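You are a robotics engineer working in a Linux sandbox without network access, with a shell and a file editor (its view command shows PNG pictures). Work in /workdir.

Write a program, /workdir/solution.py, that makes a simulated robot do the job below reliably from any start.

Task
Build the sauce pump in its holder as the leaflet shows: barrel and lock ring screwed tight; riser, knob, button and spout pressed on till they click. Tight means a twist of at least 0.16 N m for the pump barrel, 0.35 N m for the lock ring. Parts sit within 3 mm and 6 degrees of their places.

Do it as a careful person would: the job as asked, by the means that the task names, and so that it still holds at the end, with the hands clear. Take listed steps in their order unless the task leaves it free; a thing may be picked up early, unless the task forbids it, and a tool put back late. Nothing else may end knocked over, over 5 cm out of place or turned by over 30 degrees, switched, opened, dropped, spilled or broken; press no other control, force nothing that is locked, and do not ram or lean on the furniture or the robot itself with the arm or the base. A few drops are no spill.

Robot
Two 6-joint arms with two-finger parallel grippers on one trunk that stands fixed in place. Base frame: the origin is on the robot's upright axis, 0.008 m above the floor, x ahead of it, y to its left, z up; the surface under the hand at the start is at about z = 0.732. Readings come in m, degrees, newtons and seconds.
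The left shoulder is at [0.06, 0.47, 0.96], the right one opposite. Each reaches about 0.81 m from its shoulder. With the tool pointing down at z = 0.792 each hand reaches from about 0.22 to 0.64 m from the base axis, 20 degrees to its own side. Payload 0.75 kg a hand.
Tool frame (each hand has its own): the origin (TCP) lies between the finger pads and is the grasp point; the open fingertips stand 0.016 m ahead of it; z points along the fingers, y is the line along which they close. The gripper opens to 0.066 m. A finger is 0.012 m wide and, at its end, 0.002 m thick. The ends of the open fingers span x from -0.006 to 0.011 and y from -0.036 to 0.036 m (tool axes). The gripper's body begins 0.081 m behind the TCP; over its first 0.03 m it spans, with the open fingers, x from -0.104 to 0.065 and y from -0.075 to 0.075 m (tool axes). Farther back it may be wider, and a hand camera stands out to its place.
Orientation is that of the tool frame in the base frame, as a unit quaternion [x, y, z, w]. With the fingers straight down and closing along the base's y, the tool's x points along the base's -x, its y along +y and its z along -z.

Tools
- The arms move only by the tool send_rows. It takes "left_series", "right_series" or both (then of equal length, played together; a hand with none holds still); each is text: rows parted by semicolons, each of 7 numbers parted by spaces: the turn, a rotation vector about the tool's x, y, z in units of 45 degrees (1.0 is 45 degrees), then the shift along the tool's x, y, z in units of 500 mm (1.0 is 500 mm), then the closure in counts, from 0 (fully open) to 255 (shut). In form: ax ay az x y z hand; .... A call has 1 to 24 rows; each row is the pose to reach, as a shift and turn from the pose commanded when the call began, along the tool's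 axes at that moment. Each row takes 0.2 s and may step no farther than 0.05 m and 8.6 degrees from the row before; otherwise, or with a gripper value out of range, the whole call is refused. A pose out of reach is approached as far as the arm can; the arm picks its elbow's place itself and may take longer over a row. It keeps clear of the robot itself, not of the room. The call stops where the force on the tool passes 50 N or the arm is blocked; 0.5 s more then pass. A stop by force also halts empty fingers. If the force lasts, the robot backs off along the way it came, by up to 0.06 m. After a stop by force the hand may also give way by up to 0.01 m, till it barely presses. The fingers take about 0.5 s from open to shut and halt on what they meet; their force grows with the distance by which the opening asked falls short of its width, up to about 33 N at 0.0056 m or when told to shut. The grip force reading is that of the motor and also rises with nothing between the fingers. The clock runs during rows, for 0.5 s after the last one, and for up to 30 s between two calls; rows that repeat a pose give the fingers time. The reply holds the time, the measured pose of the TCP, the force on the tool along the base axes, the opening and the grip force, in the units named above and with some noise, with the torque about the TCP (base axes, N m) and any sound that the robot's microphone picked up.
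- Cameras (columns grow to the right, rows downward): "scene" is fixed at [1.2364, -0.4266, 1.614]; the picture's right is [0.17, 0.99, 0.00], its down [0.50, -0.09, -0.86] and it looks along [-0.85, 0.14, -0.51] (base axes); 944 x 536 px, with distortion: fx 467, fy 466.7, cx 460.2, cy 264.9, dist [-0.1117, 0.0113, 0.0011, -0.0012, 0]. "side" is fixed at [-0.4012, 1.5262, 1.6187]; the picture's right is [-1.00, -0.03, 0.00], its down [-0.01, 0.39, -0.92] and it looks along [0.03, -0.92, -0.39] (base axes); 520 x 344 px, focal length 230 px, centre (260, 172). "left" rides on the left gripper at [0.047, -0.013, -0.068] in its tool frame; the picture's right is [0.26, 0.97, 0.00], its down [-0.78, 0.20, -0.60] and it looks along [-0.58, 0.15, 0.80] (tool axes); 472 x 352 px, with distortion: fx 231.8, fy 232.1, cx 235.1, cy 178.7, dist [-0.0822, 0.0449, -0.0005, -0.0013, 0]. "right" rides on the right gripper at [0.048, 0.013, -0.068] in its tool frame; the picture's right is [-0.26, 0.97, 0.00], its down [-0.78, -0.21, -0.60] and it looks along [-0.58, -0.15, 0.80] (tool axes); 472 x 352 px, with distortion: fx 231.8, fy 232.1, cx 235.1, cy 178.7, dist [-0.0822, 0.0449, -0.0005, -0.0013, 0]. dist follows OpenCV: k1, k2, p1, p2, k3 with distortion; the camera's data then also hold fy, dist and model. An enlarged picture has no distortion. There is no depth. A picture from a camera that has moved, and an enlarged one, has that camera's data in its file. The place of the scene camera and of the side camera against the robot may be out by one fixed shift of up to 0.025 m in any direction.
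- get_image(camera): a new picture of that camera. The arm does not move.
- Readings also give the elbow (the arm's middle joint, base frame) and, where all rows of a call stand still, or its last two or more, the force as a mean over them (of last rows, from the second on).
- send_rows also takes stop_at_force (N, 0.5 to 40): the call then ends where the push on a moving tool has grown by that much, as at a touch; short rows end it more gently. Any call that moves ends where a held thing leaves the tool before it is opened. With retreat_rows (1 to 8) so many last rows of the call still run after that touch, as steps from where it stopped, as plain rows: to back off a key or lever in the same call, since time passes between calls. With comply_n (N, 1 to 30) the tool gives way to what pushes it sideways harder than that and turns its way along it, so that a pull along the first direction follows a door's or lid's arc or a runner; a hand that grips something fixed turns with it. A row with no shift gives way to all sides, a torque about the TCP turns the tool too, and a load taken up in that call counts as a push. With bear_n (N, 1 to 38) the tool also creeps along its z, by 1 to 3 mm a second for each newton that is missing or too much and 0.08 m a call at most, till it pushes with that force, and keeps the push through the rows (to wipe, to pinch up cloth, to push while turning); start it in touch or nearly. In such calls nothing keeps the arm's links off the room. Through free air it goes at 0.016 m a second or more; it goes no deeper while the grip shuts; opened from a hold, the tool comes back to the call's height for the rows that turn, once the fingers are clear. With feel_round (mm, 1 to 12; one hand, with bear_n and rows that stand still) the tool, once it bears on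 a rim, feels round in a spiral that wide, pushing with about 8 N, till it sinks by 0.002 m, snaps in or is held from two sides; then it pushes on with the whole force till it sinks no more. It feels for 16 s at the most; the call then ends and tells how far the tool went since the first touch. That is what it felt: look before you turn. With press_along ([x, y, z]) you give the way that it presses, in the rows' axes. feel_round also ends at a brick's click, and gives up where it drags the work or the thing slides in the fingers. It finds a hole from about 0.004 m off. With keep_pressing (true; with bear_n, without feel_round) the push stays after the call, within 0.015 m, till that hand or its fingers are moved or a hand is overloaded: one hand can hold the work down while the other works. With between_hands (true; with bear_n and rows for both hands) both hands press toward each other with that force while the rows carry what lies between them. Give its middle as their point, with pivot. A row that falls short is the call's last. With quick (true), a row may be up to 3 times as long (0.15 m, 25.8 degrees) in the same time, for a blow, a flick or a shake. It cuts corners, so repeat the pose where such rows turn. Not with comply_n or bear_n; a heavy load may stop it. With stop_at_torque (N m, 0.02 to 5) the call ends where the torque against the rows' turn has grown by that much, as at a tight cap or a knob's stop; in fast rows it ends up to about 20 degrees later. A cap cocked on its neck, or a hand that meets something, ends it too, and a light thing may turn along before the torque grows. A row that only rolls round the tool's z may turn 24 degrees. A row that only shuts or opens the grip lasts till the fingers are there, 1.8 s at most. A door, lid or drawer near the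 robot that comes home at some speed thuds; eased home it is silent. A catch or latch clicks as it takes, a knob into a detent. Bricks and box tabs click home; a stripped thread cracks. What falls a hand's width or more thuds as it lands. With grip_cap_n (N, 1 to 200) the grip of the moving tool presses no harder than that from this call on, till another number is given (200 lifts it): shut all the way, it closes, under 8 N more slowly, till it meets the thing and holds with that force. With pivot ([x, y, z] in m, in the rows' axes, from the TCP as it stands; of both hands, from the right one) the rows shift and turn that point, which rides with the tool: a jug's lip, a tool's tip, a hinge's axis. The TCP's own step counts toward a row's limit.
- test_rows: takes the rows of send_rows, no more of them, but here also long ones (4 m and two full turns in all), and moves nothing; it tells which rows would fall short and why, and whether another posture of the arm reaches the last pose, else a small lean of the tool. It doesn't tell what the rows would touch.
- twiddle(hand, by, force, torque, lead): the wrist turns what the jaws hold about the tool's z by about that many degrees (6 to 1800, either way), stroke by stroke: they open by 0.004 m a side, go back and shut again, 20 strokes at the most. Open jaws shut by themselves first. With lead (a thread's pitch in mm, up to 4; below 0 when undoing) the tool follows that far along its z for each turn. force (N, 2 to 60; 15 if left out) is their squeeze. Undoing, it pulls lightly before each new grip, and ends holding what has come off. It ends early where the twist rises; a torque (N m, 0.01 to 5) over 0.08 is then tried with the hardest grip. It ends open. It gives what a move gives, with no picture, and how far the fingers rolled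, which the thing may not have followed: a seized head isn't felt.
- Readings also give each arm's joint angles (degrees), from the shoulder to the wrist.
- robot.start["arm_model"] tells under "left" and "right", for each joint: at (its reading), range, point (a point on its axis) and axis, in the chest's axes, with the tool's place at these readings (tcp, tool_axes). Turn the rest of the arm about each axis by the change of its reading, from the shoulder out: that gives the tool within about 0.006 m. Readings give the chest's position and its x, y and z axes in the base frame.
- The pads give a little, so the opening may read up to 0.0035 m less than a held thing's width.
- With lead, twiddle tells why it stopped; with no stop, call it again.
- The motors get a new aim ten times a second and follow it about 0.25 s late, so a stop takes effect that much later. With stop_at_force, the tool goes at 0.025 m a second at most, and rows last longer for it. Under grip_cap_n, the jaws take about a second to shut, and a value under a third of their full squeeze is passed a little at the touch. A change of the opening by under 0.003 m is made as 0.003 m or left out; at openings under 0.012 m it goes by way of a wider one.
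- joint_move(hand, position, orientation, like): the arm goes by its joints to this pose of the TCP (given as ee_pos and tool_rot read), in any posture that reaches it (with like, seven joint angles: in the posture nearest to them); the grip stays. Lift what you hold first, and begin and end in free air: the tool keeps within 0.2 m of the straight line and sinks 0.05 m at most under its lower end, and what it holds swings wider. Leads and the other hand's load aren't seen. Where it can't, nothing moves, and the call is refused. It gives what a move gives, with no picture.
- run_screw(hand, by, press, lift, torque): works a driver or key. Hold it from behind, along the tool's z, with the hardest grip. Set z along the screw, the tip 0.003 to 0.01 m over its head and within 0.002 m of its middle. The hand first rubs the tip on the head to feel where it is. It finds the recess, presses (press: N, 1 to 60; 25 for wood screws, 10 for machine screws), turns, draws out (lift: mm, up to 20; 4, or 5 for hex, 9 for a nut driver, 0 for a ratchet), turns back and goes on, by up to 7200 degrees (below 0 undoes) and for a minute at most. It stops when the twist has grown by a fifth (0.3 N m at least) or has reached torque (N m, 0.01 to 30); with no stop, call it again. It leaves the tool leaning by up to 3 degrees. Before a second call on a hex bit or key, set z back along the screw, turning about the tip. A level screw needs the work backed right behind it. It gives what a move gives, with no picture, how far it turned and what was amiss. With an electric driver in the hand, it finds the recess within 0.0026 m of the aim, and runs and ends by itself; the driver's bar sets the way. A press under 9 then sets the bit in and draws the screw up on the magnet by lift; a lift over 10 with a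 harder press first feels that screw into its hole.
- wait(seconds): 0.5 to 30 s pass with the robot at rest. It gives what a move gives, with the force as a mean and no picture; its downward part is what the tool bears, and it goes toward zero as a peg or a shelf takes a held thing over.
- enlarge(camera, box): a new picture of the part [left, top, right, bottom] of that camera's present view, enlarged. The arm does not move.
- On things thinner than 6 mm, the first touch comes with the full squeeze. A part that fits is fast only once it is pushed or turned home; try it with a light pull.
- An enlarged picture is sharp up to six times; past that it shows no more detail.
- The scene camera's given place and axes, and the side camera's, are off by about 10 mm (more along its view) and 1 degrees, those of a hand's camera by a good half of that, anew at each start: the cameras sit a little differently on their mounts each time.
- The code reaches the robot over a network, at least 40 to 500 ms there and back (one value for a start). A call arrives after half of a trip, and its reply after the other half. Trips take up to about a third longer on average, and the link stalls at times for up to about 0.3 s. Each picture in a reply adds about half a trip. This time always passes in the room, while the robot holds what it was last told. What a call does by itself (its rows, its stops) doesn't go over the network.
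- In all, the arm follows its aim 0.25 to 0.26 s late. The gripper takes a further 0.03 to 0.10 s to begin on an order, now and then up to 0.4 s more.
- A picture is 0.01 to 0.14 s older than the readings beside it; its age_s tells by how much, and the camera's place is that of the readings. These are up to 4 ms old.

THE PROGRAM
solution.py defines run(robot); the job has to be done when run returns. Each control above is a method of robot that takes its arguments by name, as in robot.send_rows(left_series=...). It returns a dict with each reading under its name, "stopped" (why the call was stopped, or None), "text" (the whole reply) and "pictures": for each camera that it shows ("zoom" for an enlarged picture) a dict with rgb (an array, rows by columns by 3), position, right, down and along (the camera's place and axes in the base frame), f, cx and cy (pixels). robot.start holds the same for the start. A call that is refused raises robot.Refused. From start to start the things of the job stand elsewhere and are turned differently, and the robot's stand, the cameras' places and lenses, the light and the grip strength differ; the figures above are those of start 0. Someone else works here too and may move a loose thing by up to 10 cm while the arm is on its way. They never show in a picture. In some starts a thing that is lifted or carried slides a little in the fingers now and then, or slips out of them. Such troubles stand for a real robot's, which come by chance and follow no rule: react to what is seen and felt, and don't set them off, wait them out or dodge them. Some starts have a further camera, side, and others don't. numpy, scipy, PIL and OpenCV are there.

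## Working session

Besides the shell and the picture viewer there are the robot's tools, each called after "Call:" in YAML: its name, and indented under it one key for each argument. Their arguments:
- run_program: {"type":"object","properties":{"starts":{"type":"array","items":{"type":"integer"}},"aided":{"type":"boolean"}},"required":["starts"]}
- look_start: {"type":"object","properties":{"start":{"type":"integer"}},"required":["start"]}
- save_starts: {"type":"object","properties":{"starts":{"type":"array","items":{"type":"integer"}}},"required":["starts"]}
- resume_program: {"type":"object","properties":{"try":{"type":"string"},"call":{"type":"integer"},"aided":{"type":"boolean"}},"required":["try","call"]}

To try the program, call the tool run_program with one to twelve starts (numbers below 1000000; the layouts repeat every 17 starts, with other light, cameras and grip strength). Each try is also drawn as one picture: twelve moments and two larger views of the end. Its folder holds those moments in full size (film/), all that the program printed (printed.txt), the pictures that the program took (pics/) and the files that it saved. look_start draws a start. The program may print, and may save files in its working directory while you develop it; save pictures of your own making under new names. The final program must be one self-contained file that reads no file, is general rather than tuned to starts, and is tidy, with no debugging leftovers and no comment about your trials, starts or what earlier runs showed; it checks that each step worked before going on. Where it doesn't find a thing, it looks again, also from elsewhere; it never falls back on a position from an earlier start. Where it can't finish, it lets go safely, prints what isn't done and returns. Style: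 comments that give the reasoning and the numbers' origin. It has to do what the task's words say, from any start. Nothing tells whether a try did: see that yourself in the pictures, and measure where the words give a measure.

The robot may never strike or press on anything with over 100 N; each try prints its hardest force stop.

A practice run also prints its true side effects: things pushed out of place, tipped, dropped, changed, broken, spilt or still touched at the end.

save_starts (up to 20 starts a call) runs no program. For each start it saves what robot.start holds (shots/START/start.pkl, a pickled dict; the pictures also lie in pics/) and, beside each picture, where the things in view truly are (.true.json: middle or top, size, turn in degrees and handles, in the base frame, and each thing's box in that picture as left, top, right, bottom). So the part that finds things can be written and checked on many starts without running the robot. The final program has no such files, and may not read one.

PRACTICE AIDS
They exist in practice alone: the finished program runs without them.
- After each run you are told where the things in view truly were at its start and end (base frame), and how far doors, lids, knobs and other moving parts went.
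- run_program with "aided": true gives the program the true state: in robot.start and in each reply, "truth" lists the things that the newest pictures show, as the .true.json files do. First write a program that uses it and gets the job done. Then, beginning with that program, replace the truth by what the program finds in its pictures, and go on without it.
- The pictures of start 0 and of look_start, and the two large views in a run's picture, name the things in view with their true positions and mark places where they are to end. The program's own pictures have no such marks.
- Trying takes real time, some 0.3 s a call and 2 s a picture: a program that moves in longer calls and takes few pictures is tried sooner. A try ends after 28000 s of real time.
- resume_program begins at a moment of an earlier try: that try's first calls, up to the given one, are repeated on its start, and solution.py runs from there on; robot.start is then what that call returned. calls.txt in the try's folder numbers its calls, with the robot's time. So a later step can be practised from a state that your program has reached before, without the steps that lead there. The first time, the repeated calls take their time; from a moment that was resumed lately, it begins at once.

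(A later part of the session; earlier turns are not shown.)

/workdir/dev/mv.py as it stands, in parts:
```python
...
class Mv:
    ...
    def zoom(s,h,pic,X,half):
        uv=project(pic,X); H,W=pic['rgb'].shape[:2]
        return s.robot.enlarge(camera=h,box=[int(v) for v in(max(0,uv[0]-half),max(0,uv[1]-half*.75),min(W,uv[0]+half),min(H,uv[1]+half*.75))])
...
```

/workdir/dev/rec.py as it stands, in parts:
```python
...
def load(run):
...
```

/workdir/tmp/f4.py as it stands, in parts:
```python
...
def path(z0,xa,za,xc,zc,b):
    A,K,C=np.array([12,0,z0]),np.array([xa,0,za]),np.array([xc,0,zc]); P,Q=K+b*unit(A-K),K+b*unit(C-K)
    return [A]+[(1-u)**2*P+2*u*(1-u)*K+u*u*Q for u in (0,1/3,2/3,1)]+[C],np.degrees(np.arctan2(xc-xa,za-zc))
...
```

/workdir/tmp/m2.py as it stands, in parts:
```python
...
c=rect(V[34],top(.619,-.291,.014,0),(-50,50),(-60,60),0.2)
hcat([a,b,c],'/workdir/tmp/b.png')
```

```bash
cd /workdir && awk '/STEP 3/,/ stroke/' runs/064_start161/log.txt | cut -c1-560 | grep -v "plan\|ASIDE" | tail -n 62
```

```text
[215] hold left lean 60 [ 0.5  -0.02  0.81] goal [ 59.  54.  71. -84.  38. 109.]
[218]  in hand 0.41 [-0.13  0.1  -0.17] [-0.02 -0.25  0.02] 0.0416 [([0.51, -0.017, 0.847], -179.0, 2, [0.796, 0.898])] [0.503, -0.018, 0.847]
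[220]  mouth 0.51 [-2.81 -2.25  1.39]
[222]   settle [-1.52  0.07 -1.09] 
[223]   settle [-0.21 -1.26 -0.17] 
[224]   settle [ 1.23 -0.73  0.96] 
[225]   settle [-1.17  0.24 -1.1 ] 
[226]   settle [ 0.3   0.74 -0.27] 
[231]  path (0.2 0.8 7.0 F1) (1.9 -0.8 6.8 F4) (1.8 -0.9 6.6 F4) (1.9 -0.9 6.5 F3) (2.0 -0.9 6.4 F9)
[235]  in hand 0.43 [-0.03 -0.1  -0.03] [ 0.11  0.79 -0.17] 0.0416 [([0.509, -0.021, 0.822], -179.0, 2, [0.771, 0.874])] [0.502, -0.022, 0.823]
[241]  in hand 0.42 [-0.01 -0.16  0.05] [ 0.21  0.94 -0.34] 0.0416 [([0.509, -0.019, 0.822], -179.0, 2, [0.77, 0.874])] [0.502, -0.02, 0.822]
[248]  wide 0.4 0.5
[248]  in hand 0.4 [ 0.04 -0.1   0.05] [0.01 1.14 0.  ] 0.0416 [([0.507, -0.019, 0.822], -179.0, 3, [0.77, 0.874])] [0.5, -0.02, 0.822]
[253]  path (1.7 -0.8 6.6 F3) (2.8 0.1 6.6 F2) (0.9 -1.2 7.2 F3) (0.5 -1.0 6.8 F4) (1.0 -1.3 7.1 F5) (1.5 0.1 6.7 F3) (1.2 -1.0 6.7 F3) (1.6 0.8 6.7 F4) (1.5 -1.7 6.7 F3) (2.0 -1.3 7.1 F3) (1.5 -1.9 7.1 F5) (1.5 -1.8 6.9 F6) (1.1 -0.3 7.0 F5) (1.3 -2.6 6.7 F4) (2.6 -2.0 6.9 F5) (2.1 -0.4 6.9 F4) (2.2 -1.3 7.0 F5) (1.7 -2.4 7.3 F4)
[253]  path 
[254] TROUBLE it does not go in [([0.509, -0.02, 0.841], -179.0, 3, [0.788, 0.893])] 
[254] hold left lean 60 [ 0.5  -0.02  0.82] goal [ 59.  54.  71. -83.  38. 108.]
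[257]  wide 0.39 0.5
[257]  in hand 0.39 [-0.19 -0.06  0.06] [ 0.03  1.28 -0.01] 0.0416 [([0.509, -0.02, 0.842], -179.0, 3, [0.79, 0.895])] [0.502, -0.021, 0.842]
[259]  mouth 0.59 [-0.98 -1.22  0.07]
[261]   settle [ 1.11 -0.87  2.58] 
[262]   settle [-0.43  0.54  0.39] 
[266]  path (-0.3 0.3 8.1 F-1) (0.3 -0.1 7.2 F3) (0.5 -0.3 7.1 F4) (0.8 -0.6 7.1 F5)
[270]  in hand 0.45 [ 0.12 -0.07 -0.13] [ 0.02  0.14 -0.03] 0.0416 [([0.508, -0.022, 0.822], -179.0, 2, [0.771, 0.874])] [0.502, -0.023, 0.823]
[276]  in hand 0.43 [ 0.12 -0.05 -0.08] [-0.01  0.19  0.02] 0.0416 [([0.507, -0.021, 0.822], -179.0, 2, [0.771, 0.874])] [0.5, -0.022, 0.823]
[282]  in hand 0.43 [ 0.08 -0.09 -0.12] [ 0.06  0.35 -0.1 ] 0.0416 [([0.507, -0.02, 0.822], -179.0, 2, [0.771, 0.874])] [0.5, -0.02, 0.822]
[287]  path (0.6 0.7 7.0 F4) (0.8 -0.5 7.2 F4) (0.7 -0.8 7.3 F4) (0.5 -0.3 6.8 F0) (-0.0 -0.9 7.4 F4) (1.1 -0.2 7.0 F3) (1.7 -0.9 6.7 F-0) (0.1 -0.3 7.3 F5) (1.3 -0.6 6.7 F3) (1.8 0.0 7.0 F4) (-0.1 -0.1 7.4 F3) (1.8 -0.7 6.6 F4) (2.2 1.4 6.9 F5) (1.7 -0.8 7.0 F2) (1.3 0.5 7.1 F3) (2.2 2.2 7.0 F6) (1.6 -0.8 6.9 F5) (-0.3 -1.9 7.4 F5)
[287]  path 
[288] TROUBLE it does not go in [([0.509, -0.02, 0.842], -179.0, 2, [0.79, 0.893])] 
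[288] hold left lean 61 [ 0.5  -0.02  0.82] goal [ 59.  54.  71. -86.  39. 111.]
[290]  in hand 0.44 [ 0.08 -0.03  0.02] [-0.14  0.15  0.26] 0.0416 [([0.509, -0.02, 0.845], -179.0, 2, [0.794, 0.897])] [0.502, -0.02, 0.845]
[292]  mouth 0.53 [-0.93 -0.22  0.36]
[294]   settle [0.36 0.7  0.09] 
[297]  path (0.1 1.3 6.7 F0) (1.8 -0.9 6.7 F4) (1.9 -0.9 6.7 F5)
[301]  in hand 0.42 [ 1.03 -0.22 -0.56] [ 0.17  1.03 -0.29] 0.0416 [([0.508, -0.021, 0.822], -179.0, 2, [0.771, 0.874])] [0.5, -0.022, 0.822]
[307]  in hand 0.42 [ 1.07 -0.25 -0.6 ] [ 0.19  1.13 -0.33] 0.0416 [([0.507, -0.022, 0.822], -179.0, 1, [0.771, 0.874])] [0.499, -0.022, 0.822]
[314]  wide 0.4 0.4
[314]  in hand 0.4 [-0.05 -0.01 -0.09] [ 0.14  0.75 -0.25] 0.0416 [([0.506, -0.021, 0.822], -179.0, 2, [0.771, 0.874])] [0.499, -0.022, 0.823]
[319]  path (1.5 -0.9 6.6 F5) (1.8 -1.5 6.6 F4) (1.6 -0.7 6.8 F3) (0.8 -1.4 6.7 F3) (1.4 -0.9 6.7 F4) (0.8 -0.3 6.8 F4) (1.6 -0.4 6.5 F4) (2.2 -0.5 6.9 F3) (0.6 -1.5 6.9 F3) (1.3 -0.6 6.8 F5) (0.7 -1.6 7.0 F4) (2.0 -1.5 6.3 F5) (1.6 -0.8 6.8 F4) (2.2 -0.5 6.3 F4) (2.2 -1.1 6.5 F5) (1.0 -1.8 7.0 F5) (2.3 -0.5 6.3 F4) (1.8 -1.3 6.8 F2)
[319]  path 
[320] TROUBLE it does not go in [([0.508, -0.02, 0.84], -179.0, 2, [0.789, 0.892])] 
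[320] hold left lean 61 [0.38 0.28 0.78] put [   8.   48.   93.   45.   87. -151.]
[324]  in hand 0.45 [ 0.01 -0.15 -0.18] [-0.16  0.31  0.29] 0.0416 [([0.39, 0.283, 0.81], 59.0, 3, [0.757, 0.862])] [0.383, 0.281, 0.81]
[333]  path (3.5 0.2 23.1 F-1) (0.5 0.3 18.6 F1) (0.0 0.2 14.8 F1) (0.8 0.5 10.3 F-0) (1.5 0.3 5.8 F0) (0.5 0.6 1.7 F1) (0.8 0.5 0.4 F6) (1.8 0.0 0.2 F10) (1.9 0.1 0.2 F8)
[336] hold left lean 30 [0.38 0.27 0.82] pick [ 44.  29. 103. -26.  68. -41.]
[339]  hover 0.58 [ 2.94  1.1  -0.86] [ 0.08 -0.23  0.  ]
[340]   settle [-1.09 -1.91  0.52] 
[341]   settle [-0.13 -0.93  0.06] 
[342]  gap 0.0529 0.0534
[344]  in hand 0.69 [ 0.61  0.6  -0.62] [ 0.33 -0.18  0.19] 0.0529 [([0.39, 0.279, 0.814], 60.0, 1, [0.763, 0.865])] [0.383, 0.278, 0.814]
[344] hold left lean 30 [ 0.5  -0.02  0.85] goal [ 44.  51.  53.  16.  48. 148.]
[348]  in hand 0.68 [-0.05 -0.   -0.04] [ 0. -0.  0.] 0.0529 [([0.506, -0.02, 0.847], -90.0, 0, [0.797, 0.898])] [0.499, -0.021, 0.848]
[350]  mouth 0.51 [ 2.01  1.2  -1.09]
[352]   settle [-0.49 -0.41 -1.22] 
[353]   settle [-0.03  0.08 -2.68] 
[354]   settle [-0.89  0.55 -2.  ] 
[355]   settle [-1.63 -0.43 -0.62] 
[356]   settle [-0.86 -0.    0.4 ] 
[361]  path (-0.0 0.8 6.1 F-1) (-0.7 -0.1 1.2 F-0) (-0.0 -0.8 -0.2 F1) (0.9 -0.9 -0.2 F5) (1.5 -1.2 -0.3 F9)
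[361]  release [([0.511, -0.02, 0.814], -88.0, 0, [0.764, 0.865])]
[365]  after 0.62 [-0.83  0.11 -0.39] [-0.08  0.11 -0.  ] [([0.511, -0.02, 0.814], -88.0, 0, [0.764, 0.865])]
[365]  stroke right 120 lean 25 [[38.0, 61.0, 34.0, 23.0, 76.0, -70.0], [53.0, 60.0, 35.0, -23.0, 75.0, 69.0]]
```

```bash
cd /workdir && cmp solution.py tmp/solution_064.py && wc -l solution.py && grep -n "truth\|open(\|pickle\|np.save\|imwrite" solution.py | head
```

```text
2646 solution.py
```

Call:
run_program:
  starts: [162,163,164,165,166,167,168,169,170,171]

```text
start 162: the program ran to its end; ended at 1793 s after 792 calls; force stops 0; side effects: none; picture: runs/065_start162/film.png
truly, at the start (base frame, m): valve block middle [0.328, -0.08, 0.748], turned -172.0 degrees; valve ball middle [0.577, -0.362, 0.747], turned 154.0 degrees; return spring middle [0.357, 0.1, 0.754], turned -36.0 degrees; piston middle [0.288, 0.053, 0.784], turned -24.0 degrees; rod guide middle [0.297, 0.182, 0.743], turned 175.0 degrees; pump lid middle [0.353, -0.29, 0.738], turned -145.0 degrees; portion ring middle [0.533, -0.207, 0.736], turned -99.0 degrees; portion ring middle [0.3, -0.473, 0.736], turned -168.0 degrees; pump barrel middle [0.475, 0.287, 0.756], turned -96.0 degrees; riser pipe middle [0.463, -0.079, 0.754], turned 168.0 degrees; lock ring middle [0.555, 0.155, 0.742], turned 112.0 degrees; pump knob middle [0.634, -0.393, 0.743], turned -158.0 degrees; colour button middle [0.669, -0.296, 0.739], turned 88.0 degrees; spout middle [0.421, -0.482, 0.741], turned -141.0 degrees; drying board middle [0.543, -0.388, 0.742], turned -87.0 degrees
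truly, at the end (base frame, m): valve block middle [0.46, -0.08, 0.753], turned -91.0 degrees; return spring middle [0.462, -0.052, 0.781], turned -62.0 degrees; piston middle [0.461, -0.051, 0.856], turned -49.0 degrees; rod guide middle [0.461, -0.052, 0.861], turned 45.0 degrees; pump lid middle [0.461, -0.074, 0.85], turned -91.0 degrees; portion ring middle [0.461, -0.052, 0.878], turned -108.0 degrees; pump barrel middle [0.46, -0.052, 0.809], turned 88.0 degrees; riser pipe middle [0.46, -0.118, 0.813], turned -20.0 degrees; lock ring middle [0.46, -0.052, 0.857], turned 30.0 degrees; pump knob middle [0.461, -0.051, 0.91], turned -71.0 degrees; colour button middle [0.461, -0.051, 0.924], turned 112.0 degrees; spout middle [0.46, -0.139, 0.867], turned -90.0 degrees; ham rose middle [0.375, -0.723, 0.743], turned -107.0 degrees; ham rose middle [0.44, -0.721, 0.743], turned 108.0 degrees; ham dish middle [0.44, -0.724, 0.738], turned -90.0 degrees

start 163: the program ran to its end; ended at 1792 s after 819 calls; force stops 0; side effects: none; picture: runs/065_start163/film.png
truly, at the start (base frame, m): valve block middle [0.307, -0.087, 0.752], turned 78.0 degrees; valve ball middle [0.362, -0.47, 0.743], turned -161.0 degrees; valve ball middle [0.585, -0.463, 0.751], turned 149.0 degrees; return spring middle [0.379, 0.044, 0.757], turned -23.0 degrees; piston middle [0.451, 0.066, 0.788], turned -131.0 degrees; rod guide middle [0.263, 0.087, 0.747], turned -172.0 degrees; pump lid middle [0.381, -0.355, 0.742], turned 79.0 degrees; portion ring middle [0.329, -0.59, 0.739], turned -146.0 degrees; pump barrel middle [0.375, 0.227, 0.76], turned -160.0 degrees; riser pipe middle [0.434, -0.076, 0.751], turned -18.0 degrees; lock ring middle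 [0.579, -0.022, 0.746], turned -62.0 degrees; pump knob middle [0.77, -0.475, 0.746], turned 119.0 degrees; colour button middle [0.359, -0.517, 0.742], turned 115.0 degrees; spout middle [0.57, -0.18, 0.745], turned 122.0 degrees; drying board middle [0.553, -0.472, 0.746], turned -91.0 degrees
truly, at the end (base frame, m): valve block middle [0.46, -0.176, 0.757], turned -90.0 degrees; return spring middle [0.461, -0.147, 0.784], turned 89.0 degrees; piston middle [0.459, -0.148, 0.86], turned 120.0 degrees; rod guide middle [0.46, -0.148, 0.865], turned 62.0 degrees; pump lid middle [0.459, -0.17, 0.854], turned -88.0 degrees; pump barrel middle [0.46, -0.148, 0.812], turned -32.0 degrees; riser pipe middle [0.46, -0.214, 0.816], turned -45.0 degrees; lock ring middle [0.46, -0.148, 0.861], turned -122.0 degrees; pump knob middle [0.459, -0.148, 0.913], turned 173.0 degrees; spout middle [0.46, -0.235, 0.871], turned -90.0 degrees; drying board middle [0.553, -0.472, 0.746], turned -91.0 degrees

start 164: the program ran to its end; ended at 2007 s after 877 calls; force stops 0; side effects: none; picture: runs/065_start164/film.png
truly, at the start (base frame, m): valve block middle [0.352, -0.082, 0.749], turned -169.0 degrees; valve ball middle [0.331, -0.46, 0.74], turned 150.0 degrees; return spring middle [0.491, 0.13, 0.755], turned 71.0 degrees; piston middle [0.587, 0.004, 0.785], turned -140.0 degrees; rod guide middle [0.411, 0.163, 0.744], turned 19.0 degrees; pump lid middle [0.394, -0.317, 0.739], turned -139.0 degrees; portion ring middle [0.44, -0.607, 0.737], turned 170.0 degrees; pump barrel middle [0.451, 0.001, 0.758], turned 92.0 degrees; riser pipe middle [0.359, -0.544, 0.747], turned -6.0 degrees; lock ring middle [0.519, 0.239, 0.743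], turned 43.0 degrees; pump knob middle [0.639, -0.153, 0.744], turned 115.0 degrees; colour button middle [0.518, -0.489, 0.74], turned 161.0 degrees; spout middle [0.516, -0.683, 0.742], turned -174.0 degrees; drying board middle [0.601, -0.437, 0.743], turned -87.0 degrees
truly, at the end (base frame, m): valve block middle [0.512, -0.176, 0.754], turned -88.0 degrees; pump lid middle [0.513, -0.17, 0.852], turned -89.0 degrees; riser pipe middle [0.513, -0.214, 0.814], turned -72.0 degrees; lock ring middle [0.511, -0.148, 0.859], turned -7.0 degrees; pump knob middle [0.511, -0.147, 0.911], turned -107.0 degrees; colour button middle [0.511, -0.147, 0.925], turned -99.0 degrees; spout middle [0.515, -0.235, 0.868], turned -86.0 degrees
lock ring: it is no longer there

start 165: the program ran to its end; ended at 2330 s after 938 calls; force stops 0; side effects: none; picture: runs/065_start165/film.png
truly, at the start (base frame, m): valve block middle [0.353, 0.161, 0.758], turned 91.0 degrees; valve ball middle [0.326, -0.406, 0.749], turned 46.0 degrees; valve ball middle [0.716, -0.363, 0.749], turned -154.0 degrees; return spring middle [0.726, 0.283, 0.763], turned 34.0 degrees; piston middle [0.498, 0.206, 0.794], turned -104.0 degrees; rod guide middle [0.62, 0.101, 0.753], turned -77.0 degrees; pump lid middle [0.404, -0.206, 0.748], turned -93.0 degrees; portion ring middle [0.267, -0.233, 0.745], turned -4.0 degrees; portion ring middle [0.449, -0.461, 0.745], turned -132.0 degrees; pump barrel middle [0.456, 0.103, 0.766], turned -162.0 degrees; riser pipe middle [0.646, -0.067, 0.755], turned -53.0 degrees; lock ring middle [0.344, -0.069, 0.752], turned -98.0 degrees; pump knob middle [0.349, -0.35, 0.752], turned -29.0 degrees; colour button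 middle [0.544, -0.143, 0.748], turned 54.0 degrees; spout middle [0.262, -0.492, 0.75], turned -157.0 degrees; drying board middle [0.549, -0.291, 0.752], turned -95.0 degrees
truly, at the end (base frame, m): valve block middle [0.498, -0.021, 0.763], turned -97.0 degrees; piston middle [0.5, 0.007, 0.866], turned -25.0 degrees; rod guide middle [0.501, 0.007, 0.871], turned -46.0 degrees; pump lid middle [0.499, -0.016, 0.86], turned -97.0 degrees; portion ring middle [0.501, 0.007, 0.887], turned -10.0 degrees; pump barrel middle [0.501, 0.007, 0.818], turned 176.0 degrees; riser pipe middle [0.493, -0.059, 0.822], turned -23.0 degrees; lock ring middle [0.501, 0.007, 0.867], turned -176.0 degrees; pump knob middle [0.5, 0.007, 0.919], turned -63.0 degrees; colour button middle [0.5, 0.007, 0.933], turned -10.0 degrees; spout middle [0.491, -0.08, 0.877], turned -97.0 degrees; ham rose middle [0.35, -0.653, 0.753], turned -112.0 degrees; ham rose middle [0.415, -0.657, 0.753], turned 103.0 degrees; ham dish middle [0.415, -0.66, 0.748], turned -95.0 degrees; ham rose middle [0.48, -0.663, 0.753], turned -86.0 degrees; artichoke quarter middle [0.338, -0.782, 0.751], turned -104.0 degrees
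spout: it slipped out of the fingers

start 166: the program ran to its end; ended at 2448 s after 1018 calls; force stops 0; side effects: none; picture: runs/065_start166/film.png
truly, at the start (base frame, m): valve block middle [0.452, 0.2, 0.751], turned -169.0 degrees; valve ball middle [0.425, -0.382, 0.742], turned 129.0 degrees; valve ball middle [0.578, -0.154, 0.742], turned -141.0 degrees; return spring middle [0.594, 0.105, 0.757], turned 54.0 degrees; piston middle [0.411, 0.401, 0.787], turned -79.0 degrees; rod guide middle [0.4, 0.307, 0.746], turned 29.0 degrees; pump lid middle [0.398, -0.226, 0.741], turned -102.0 degrees; portion ring middle [0.311, -0.104, 0.739], turned -99.0 degrees; portion ring middle [0.366, -0.429, 0.739], turned -78.0 degrees; pump barrel middle [0.649, 0.274, 0.759], turned 9.0 degrees; riser pipe middle [0.363, -0.027, 0.749], turned -10.0 degrees; lock ring middle [0.628, -0.047, 0.745], turned 125.0 degrees; pump knob middle [0.274, -0.348, 0.746], turned 116.0 degrees; colour button middle [0.372, -0.506, 0.742], turned 109.0 degrees; spout middle [0.58, -0.263, 0.752], turned -76.0 degrees; drying board middle [0.559, -0.297, 0.745], turned -84.0 degrees
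truly, at the end (base frame, m): valve block middle [0.493, -0.022, 0.756], turned -96.0 degrees; valve ball middle [0.497, 0.006, 0.759], turned 175.0 degrees; return spring middle [0.496, 0.007, 0.784], turned -8.0 degrees; piston middle [0.497, 0.006, 0.859], turned 121.0 degrees; pump lid middle [0.493, -0.016, 0.853], turned -95.0 degrees; portion ring middle [0.497, 0.006, 0.881], turned -157.0 degrees; pump barrel middle [0.496, 0.006, 0.812], turned 103.0 degrees; riser pipe middle [0.489, -0.06, 0.816], turned -110.0 degrees; lock ring middle [0.496, 0.006, 0.86], turned 152.0 degrees; pump knob middle [0.497, 0.006, 0.913], turned -100.0 degrees; colour button middle [0.497, 0.006, 0.927], turned 96.0 degrees; spout middle [0.488, -0.081, 0.87], turned -94.0 degrees; ham rose middle [0.353, -0.657, 0.746], turned -112.0 degrees; ham rose middle [0.418, -0.66, 0.746], turned 103.0 degrees; ham dish middle [0.417, -0.663, 0.741], turned -95.0 degrees; ham rose middle [0.482, -0.665, 0.746], turned -85.0 degrees
pump barrel: it has shifted in the fingers
pump lid: it has shifted in the fingers

start 167: the program ran to its end; ended at 2039 s after 897 calls; force stops 0; side effects: none; picture: runs/065_start167/film.png
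truly, at the start (base frame, m): valve block middle [0.399, 0.376, 0.759], turned -12.0 degrees; valve ball middle [0.586, -0.34, 0.75], turned -35.0 degrees; valve ball middle [0.54, -0.053, 0.758], turned 4.0 degrees; return spring middle [0.547, 0.256, 0.764], turned 8.0 degrees; piston middle [0.446, 0.253, 0.795], turned -152.0 degrees; rod guide middle [0.608, 0.144, 0.754], turned 41.0 degrees; pump lid middle [0.384, -0.12, 0.749], turned 103.0 degrees; portion ring middle [0.357, -0.342, 0.746], turned -86.0 degrees; portion ring middle [0.398, -0.252, 0.746], turned -156.0 degrees; pump barrel middle [0.351, 0.125, 0.767], turned 12.0 degrees; riser pipe middle [0.596, -0.056, 0.762], turned -120.0 degrees; lock ring middle [0.425, 0.482, 0.753], turned 146.0 degrees; pump knob middle [0.324, -0.29, 0.753], turned -83.0 degrees; colour button middle [0.414, -0.299, 0.75], turned -72.0 degrees; spout middle [0.454, 0.042, 0.762], turned 14.0 degrees; drying board middle [0.566, -0.152, 0.753], turned -91.0 degrees
truly, at the end (base frame, m): valve block middle [0.481, 0.106, 0.764], turned -91.0 degrees; return spring middle [0.482, 0.133, 0.791], turned 53.0 degrees; piston middle [0.482, 0.134, 0.867], turned 81.0 degrees; rod guide middle [0.482, 0.134, 0.872], turned 24.0 degrees; pump lid middle [0.482, 0.113, 0.861], turned -92.0 degrees; portion ring middle [0.482, 0.134, 0.898], turned -52.0 degrees; pump barrel middle [0.482, 0.134, 0.82], turned -135.0 degrees; riser pipe middle [0.481, 0.068, 0.824], turned 177.0 degrees; lock ring middle [0.482, 0.134, 0.868], turned -137.0 degrees; pump knob middle [0.482, 0.134, 0.921], turned -136.0 degrees; colour button middle [0.482, 0.134, 0.935], turned 105.0 degrees; spout middle [0.48, 0.047, 0.878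], turned -91.0 degrees; ham rose middle [0.398, -0.537, 0.754], turned -107.0 degrees; ham rose middle [0.463, -0.535, 0.754], turned 109.0 degrees; artichoke quarter middle [0.399, -0.666, 0.752], turned -98.0 degrees; ham dish middle [0.463, -0.538, 0.749], turned -89.0 degrees

start 168: the program ran to its end; ended at 2102 s after 917 calls; force stops 0; side effects: none; picture: runs/065_start168/film.png
truly, at the start (base frame, m): valve block middle [0.444, 0.127, 0.758], turned -175.0 degrees; valve ball middle [0.651, -0.158, 0.749], turned -8.0 degrees; valve ball middle [0.611, -0.076, 0.749], turned -56.0 degrees; return spring middle [0.645, 0.198, 0.764], turned 157.0 degrees; piston middle [0.487, 0.265, 0.794], turned 12.0 degrees; rod guide middle [0.548, 0.155, 0.753], turned -95.0 degrees; pump lid middle [0.399, -0.253, 0.748], turned -82.0 degrees; portion ring middle [0.475, -0.402, 0.746], turned 26.0 degrees; portion ring middle [0.324, -0.535, 0.746], turned -85.0 degrees; pump barrel middle [0.334, -0.047, 0.766], turned -61.0 degrees; riser pipe middle [0.35, -0.456, 0.756], turned 18.0 degrees; lock ring middle [0.621, 0.068, 0.752], turned -95.0 degrees; pump knob middle [0.57, -0.163, 0.753], turned -141.0 degrees; colour button middle [0.389, -0.372, 0.749], turned 69.0 degrees; spout middle [0.644, -0.306, 0.754], turned -109.0 degrees; drying board middle [0.594, -0.325, 0.752], turned -78.0 degrees
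truly, at the end (base frame, m): valve block middle [0.494, -0.047, 0.763], turned -94.0 degrees; pump lid middle [0.494, -0.041, 0.86], turned -93.0 degrees; portion ring middle [0.496, -0.019, 0.897], turned 17.0 degrees; portion ring middle [0.495, -0.018, 0.888], turned 42.0 degrees; pump barrel middle [0.496, -0.019, 0.819], turned -94.0 degrees; riser pipe middle [0.492, -0.085, 0.823], turned -73.0 degrees; lock ring middle [0.496, -0.019, 0.867], turned -125.0 degrees; pump knob middle [0.496, -0.019, 0.92], turned -170.0 degrees; colour button middle [0.496, -0.019, 0.934], turned 23.0 degrees; spout middle [0.491, -0.106, 0.877], turned -92.0 degrees; ham rose middle [0.379, -0.687, 0.753], turned -109.0 degrees; ham rose middle [0.444, -0.687, 0.753], turned 106.0 degrees; ham dish middle [0.443, -0.69, 0.748], turned -92.0 degrees; ham rose middle [0.509, -0.689, 0.753], turned -83.0 degrees
riser pipe: it does not go in

start 169: the program ran to its end; ended at 2323 s after 934 calls; force stops 0; side effects: none; picture: runs/065_start169/film.png
truly, at the start (base frame, m): valve block middle [0.369, 0.217, 0.757], turned -174.0 degrees; valve ball middle [0.452, -0.423, 0.748], turned -112.0 degrees; valve ball middle [0.479, -0.073, 0.748], turned 67.0 degrees; return spring middle [0.401, 0.304, 0.762], turned -105.0 degrees; piston middle [0.598, -0.061, 0.793], turned -12.0 degrees; rod guide middle [0.582, 0.133, 0.752], turned -50.0 degrees; pump lid middle [0.349, -0.178, 0.747], turned 148.0 degrees; portion ring middle [0.318, -0.372, 0.744], turned 98.0 degrees; portion ring middle [0.442, -0.344, 0.744], turned 167.0 degrees; pump barrel middle [0.326, 0.061, 0.765], turned 21.0 degrees; riser pipe middle [0.592, -0.396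, 0.754], turned 24.0 degrees; lock ring middle [0.323, 0.322, 0.751], turned 17.0 degrees; pump knob middle [0.466, -0.493, 0.751], turned -155.0 degrees; colour button middle [0.666, -0.127, 0.747], turned 91.0 degrees; spout middle [0.721, -0.255, 0.749], turned -125.0 degrees; drying board middle [0.558, -0.216, 0.751], turned -90.0 degrees
truly, at the end (base frame, m): valve block middle [0.483, 0.047, 0.762], turned -90.0 degrees; return spring middle [0.483, 0.074, 0.789], turned 28.0 degrees; piston middle [0.483, 0.075, 0.865], turned 34.0 degrees; rod guide middle [0.483, 0.076, 0.87], turned 12.0 degrees; pump lid middle [0.482, 0.054, 0.859], turned -89.0 degrees; pump barrel middle [0.483, 0.075, 0.817], turned 75.0 degrees; riser pipe middle [0.483, 0.009, 0.821], turned -177.0 degrees; lock ring middle [0.483, 0.075, 0.866], turned -99.0 degrees; pump knob middle [0.483, 0.075, 0.918], turned -168.0 degrees; colour button middle [0.483, 0.075, 0.932], turned 65.0 degrees; spout middle [0.483, -0.012, 0.876], turned -91.0 degrees; ham rose middle [0.393, -0.595, 0.752], turned -107.0 degrees; ham rose middle [0.458, -0.594, 0.752], turned 108.0 degrees; ham dish middle [0.458, -0.596, 0.747], turned -90.0 degrees; artichoke quarter middle [0.393, -0.724, 0.75], turned -99.0 degrees; ham rose middle [0.523, -0.593, 0.752], turned -81.0 degrees
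colour button: the fingers missed it

start 170: the program ran to its end; ended at 1890 s after 845 calls; force stops 0; side effects: none; picture: runs/065_start170/film.png
truly, at the start (base frame, m): valve block middle [0.311, 0.306, 0.749], turned 107.0 degrees; valve ball middle [0.617, -0.13, 0.74], turned 30.0 degrees; valve ball middle [0.635, -0.217, 0.74], turned -135.0 degrees; return spring middle [0.582, 0.163, 0.754], turned 159.0 degrees; piston middle [0.398, -0.056, 0.785], turned -65.0 degrees; rod guide middle [0.35, 0.151, 0.744], turned 177.0 degrees; pump lid middle [0.369, -0.186, 0.739], turned -90.0 degrees; portion ring middle [0.251, -0.091, 0.736], turned 17.0 degrees; portion ring middle [0.447, -0.294, 0.736], turned -92.0 degrees; pump barrel middle [0.31, 0.05, 0.757], turned -131.0 degrees; riser pipe middle [0.595, -0.039, 0.747], turned 12.0 degrees; lock ring middle [0.484, 0.354, 0.743], turned -135.0 degrees; pump knob middle [0.324, -0.052, 0.743], turned -128.0 degrees; colour button middle [0.645, -0.374, 0.739], turned 115.0 degrees; spout middle [0.619, -0.291, 0.746], turned -27.0 degrees; drying board middle [0.553, -0.225, 0.743], turned -86.0 degrees
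truly, at the end (base frame, m): valve block middle [0.472, 0.028, 0.754], turned -89.0 degrees; piston middle [0.472, 0.056, 0.857], turned -48.0 degrees; rod guide middle [0.472, 0.056, 0.862], turned 107.0 degrees; pump lid middle [0.472, 0.034, 0.851], turned -88.0 degrees; portion ring middle [0.472, 0.056, 0.878], turned 111.0 degrees; portion ring middle [0.472, 0.056, 0.887], turned 78.0 degrees; pump barrel middle [0.472, 0.056, 0.809], turned 77.0 degrees; riser pipe middle [0.473, -0.01, 0.813], turned -70.0 degrees; lock ring middle [0.472, 0.056, 0.858], turned -115.0 degrees; pump knob middle [0.472, 0.056, 0.91], turned -105.0 degrees; colour button middle [0.472, 0.056, 0.924], turned 115.0 degrees; spout middle [0.474, -0.031, 0.868], turned -89.0 degrees; ham rose middle [0.41, -0.617, 0.744], turned -105.0 degrees; ham rose middle [0.474, -0.613, 0.744], turned 110.0 degrees; ham dish middle [0.475, -0.616, 0.739], turned -88.0 degrees; artichoke quarter middle [0.415, -0.746, 0.742], turned -96.0 degrees

start 171: the program ran to its end; ended at 2339 s after 1021 calls; force stops 0; side effects: none; picture: runs/065_start171/film.png
truly, at the start (base frame, m): valve block middle [0.366, 0.321, 0.763], turned -160.0 degrees; valve ball middle [0.619, -0.507, 0.754], turned -11.0 degrees; valve ball middle [0.473, -0.421, 0.754], turned -49.0 degrees; return spring middle [0.385, 0.105, 0.769], turned 64.0 degrees; piston middle [0.312, 0.122, 0.799], turned -115.0 degrees; rod guide middle [0.346, 0.023, 0.758], turned 40.0 degrees; pump lid middle [0.401, -0.258, 0.753], turned -97.0 degrees; portion ring middle [0.316, -0.367, 0.751], turned 12.0 degrees; portion ring middle [0.353, -0.038, 0.751], turned -12.0 degrees; pump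 barrel middle [0.523, 0.17, 0.771], turned 8.0 degrees; riser pipe middle [0.67, -0.305, 0.761], turned -95.0 degrees; lock ring middle [0.39, 0.218, 0.757], turned 177.0 degrees; pump knob middle [0.625, -0.451, 0.758], turned -88.0 degrees; colour button middle [0.276, -0.202, 0.754], turned -137.0 degrees; spout middle [0.545, 0.004, 0.764], turned 177.0 degrees; drying board middle [0.551, -0.29, 0.757], turned -92.0 degrees
truly, at the end (base frame, m): valve block middle [0.487, -0.024, 0.768], turned -94.0 degrees; return spring middle [0.487, 0.004, 0.796], turned 117.0 degrees; piston middle [0.488, 0.005, 0.871], turned -141.0 degrees; rod guide middle [0.488, 0.004, 0.876], turned -7.0 degrees; pump lid middle [0.487, -0.017, 0.865], turned -93.0 degrees; portion ring middle [0.488, 0.004, 0.902], turned -45.0 degrees; portion ring middle [0.489, 0.005, 0.893], turned -55.0 degrees; pump barrel middle [0.489, 0.004, 0.824], turned 152.0 degrees; riser pipe middle [0.484, -0.062, 0.828], turned -58.0 degrees; lock ring middle [0.489, 0.004, 0.872], turned 19.0 degrees; pump knob middle [0.488, 0.005, 0.925], turned 50.0 degrees; colour button middle [0.488, 0.005, 0.939], turned 166.0 degrees; spout middle [0.483, -0.083, 0.882], turned -93.0 degrees; ham rose middle [0.371, -0.663, 0.758], turned -109.0 degrees; ham rose middle [0.436, -0.663, 0.758], turned 106.0 degrees; ham dish middle [0.436, -0.666, 0.753], turned -92.0 degrees
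pump barrel: it slipped out of the fingers
portion ring: it is no longer there
```

```bash
cd /workdir && cat tmp/lastpics.py && cat tmp/balls.py && for s in 162 163 164 165 166 167 168 169 170 171; do echo "== $s"; cat runs/065_start$s/printed.txt; ls runs/065_start$s | tr '\n' ' '; done
```

```text
import sys,glob,cv2,numpy as np,os
n=int(sys.argv[1]); rows=[]
for run in sys.argv[2:]:
    F=sorted(glob.glob(f'runs/{run}/pics/*.png'),key=lambda f:int(os.path.basename(f).split('_')[0]))[-n:]
    for f in F:
        im=cv2.resize(cv2.imread(f),(240,180),interpolation=cv2.INTER_AREA); im=(255*(im/255.)**.7).astype(np.uint8)
        cv2.putText(im,run[9:]+':'+os.path.basename(f).split('_')[0],(4,14),0,.45,(0,255,255),1); rows.append(im)
cv2.imwrite('tmp/a.png',np.vstack([np.hstack(rows[i:i+7]) for i in range(0,len(rows),7)]))
import glob,cv2,numpy as np,os,json
S={127:[(.512,-.02),(.513,-.086),.755],128:[(.46,-.052),(.459,-.118),.753],129:[(.46,-.149),(.46,-.215),.757],130:[(.512,-.148),(.514,-.214),.754],131:[(.501,.007),(.493,-.058),.763],
132:[(.496,.006),(.489,-.06),.756],133:[(.481,.134),(.481,.068),.764],134:[(.496,-.019),(.491,-.085),.763],135:[(.484,.075),(.483,.009),.762],136:[(.471,.056),(.474,-.01),.754]}
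ims=[]
for s,(a,b,z) in S.items():
    J=[(int(os.path.basename(f).split('_')[0]),f,json.load(open(f))) for f in glob.glob(f'runs/060_start{s}/pics/*zoom.json')]
    for p in (a,b):
        C=[]
        for n,f,j in sorted(J,key=lambda t:t[0]):
            if n>520: break
            d=np.array([*p,z+.003])-j['position']; h,w=cv2.imread(f[:-4]+'png').shape[:2]
            ray=np.array(j['along'])+(w/2-j['cx'])/j['f']*np.array(j['right'])+(h/2-j['cy'])/j['f']*np.array(j['down']); ray/=np.linalg.norm(ray)
            if np.linalg.norm(np.cross(d,ray))<.022 and w/j['f']*np.linalg.norm(d)<.11: C.append((w/j['f']*np.linalg.norm(d),n,f))
        _,n,f=min(C,key=lambda c:(round(c[0],2),-c[1]))
        im=cv2.resize(cv2.imread(f[:-4]+'png'),(240,180),interpolation=cv2.INTER_AREA); im=(255*(im/255.)**.7).astype(np.uint8)
        cv2.putText(im,f'{s}:{n}',(4,14),0,.45,(0,255,255),1); ims.append(im); print(s,[c[1] for c in C])
cv2.imwrite('tmp/a.png',np.vstack([np.hstack(ims[i:i+4]) for i in range(0,20,4)]))
== 162
calls.txt film film.png pics printed.txt solution.py == 163
calls.txt film film.png pics printed.txt solution.py == 164
lock ring: it is no longer there
calls.txt film film.png pics printed.txt solution.py == 165
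spout: it slipped out of the fingers
calls.txt film film.png pics printed.txt solution.py == 166
pump barrel: it has shifted in the fingers
pump lid: it has shifted in the fingers
calls.txt film film.png pics printed.txt solution.py == 167
calls.txt film film.png pics printed.txt solution.py == 168
riser pipe: it does not go in
calls.txt film film.png pics printed.txt solution.py == 169
colour button: the fingers missed it
calls.txt film film.png pics printed.txt solution.py == 170
calls.txt film film.png pics printed.txt solution.py == 171
pump barrel: it slipped out of the fingers
portion ring: it is no longer there
calls.txt film film.png pics printed.txt solution.py 
```

View /workdir/runs/065_start163/film.png

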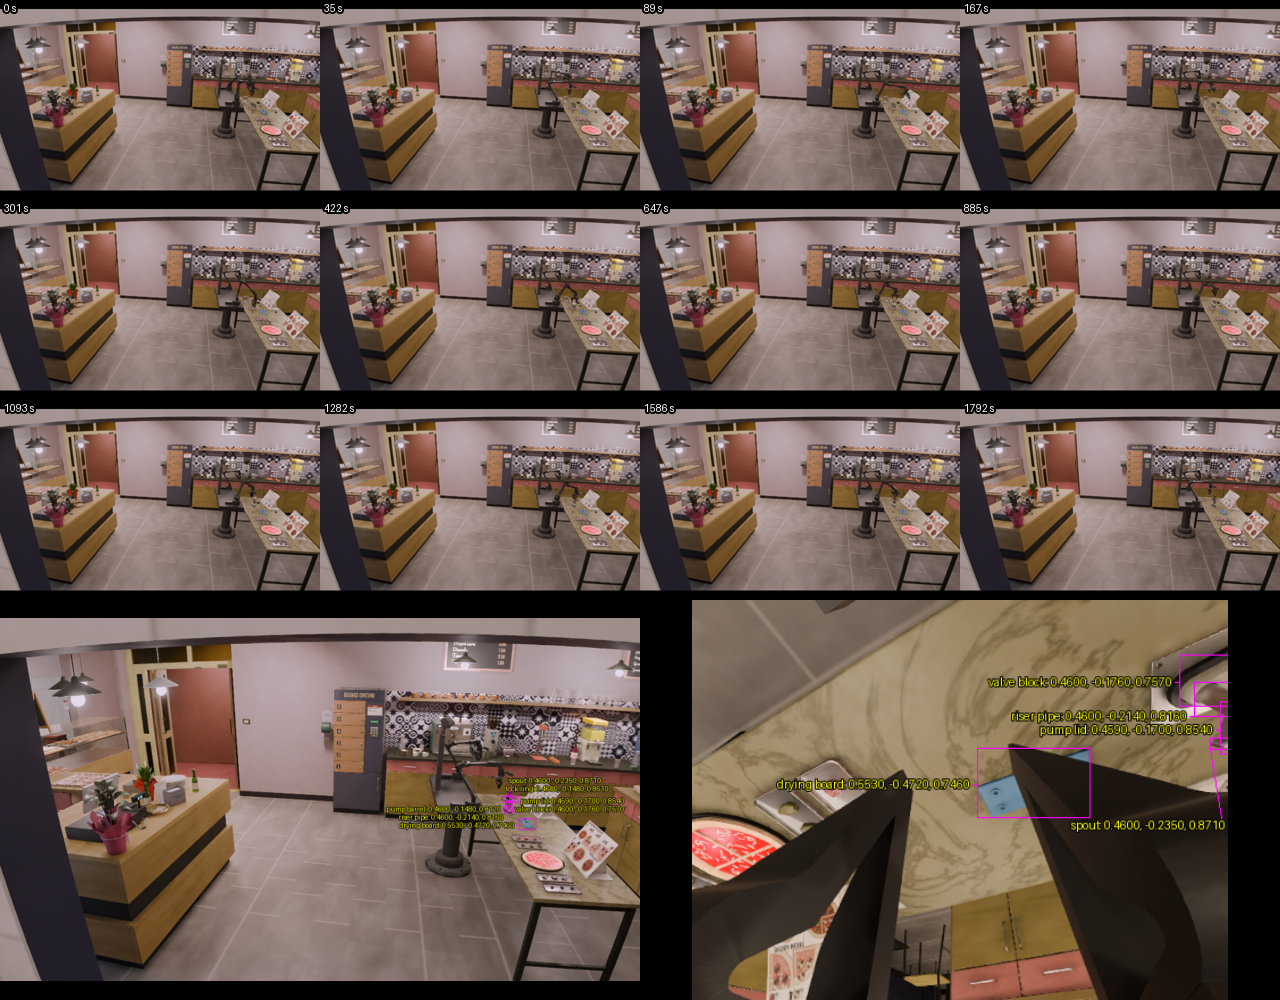

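```bash
cd /workdir && cat > tmp/endviews.py <<'EOF'
import glob,cv2,numpy as np,os,json,sys
# barrel axis (x,y), riser axis (x,y), block middle z
S={162:[(.46,-.052),(.46,-.118),.753],163:[(.46,-.148),(.46,-.214),.757],164:[(.511,-.148),(.513,-.214),.754],165:[(.501,.007),(.493,-.059),.763],
166:[(.496,.006),(.489,-.06),.756],167:[(.482,.134),(.481,.068),.764],168:[(.496,-.019),(.492,-.085),.763],169:[(.483,.075),(.483,.009),.762],170:[(.472,.056),(.473,-.01),.754],171:[(.489,.004),(.484,-.062),.768]}
ims=[]
for s,(a,b,z) in S.items():
    J=[(int(os.path.basename(f).split('_')[0]),f,json.load(open(f))) for f in glob.glob(f'runs/065_start{s}/pics/*zoom.json')]
    for p in (a,b):
        C=[]
        for n,f,j in sorted(J,key=lambda t:t[0]):
            if n>520: break
            d=np.array([*p,z+.003])-j['position']; h,w=cv2.imread(f[:-4]+'png').shape[:2]
            ray=np.array(j['along'])+(w/2-j['cx'])/j['f']*np.array(j['right'])+(h/2-j['cy'])/j['f']*np.array(j['down']); ray/=np.linalg.norm(ray)
            if np.linalg.norm(np.cross(d,ray))<.022 and w/j['f']*np.linalg.norm(d)<.11: C.append((w/j['f']*np.linalg.norm(d),n,f))
        _,n,f=min(C,key=lambda c:(round(c[0],2),-c[1]))
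        im=cv2.resize(cv2.imread(f[:-4]+'png'),(240,180),interpolation=cv2.INTER_AREA); im=(255*(im/255.)**.7).astype(np.uint8)
        cv2.putText(im,f'{s}:{n}',(4,14),0,.45,(0,255,255),1); ims.append(im); print(s,[c[1] for c in C])
cv2.imwrite('tmp/b.png',np.vstack([np.hstack(ims[i:i+4]) for i in range(0,20,4)]))
EOF
python3 tmp/endviews.py; python3 tmp/lastpics.py 7 065_start162 065_start163 065_start164 065_start165 065_start166 065_start167 065_start168 065_start169 065_start170 065_start171; head -3 runs/065_start162/calls.txt | cut -c1-300; grep -c -i "click\|snap" runs/065_start1*/calls.txt
```

```text
162 [215, 231]
162 [241, 250, 254]
163 [212, 223]
163 [231, 237, 241]
164 [193]
164 [203, 212, 217]
165 [194, 205, 443]
165 [218, 220, 223, 227, 399]
166 [244]
166 [259, 263, 268]
167 [224, 236]
167 [247, 253, 257, 388]
168 [214, 226]
168 [235, 241, 245, 384, 418]
169 [192, 204, 384]
169 [206, 209, 214, 338]
170 [205]
170 [217, 227, 231, 342]
171 [238, 448, 496]
171 [249, 257, 448]
1 4.2 s send_rows
2 7.1 s send_rows
3 12.6 s send_rows
runs/065_start162/calls.txt:0
runs/065_start163/calls.txt:0
runs/065_start164/calls.txt:0
runs/065_start165/calls.txt:0
runs/065_start166/calls.txt:0
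runs/065_start167/calls.txt:0
runs/065_start168/calls.txt:0
runs/065_start169/calls.txt:0
runs/065_start170/calls.txt:0
runs/065_start171/calls.txt:0
```

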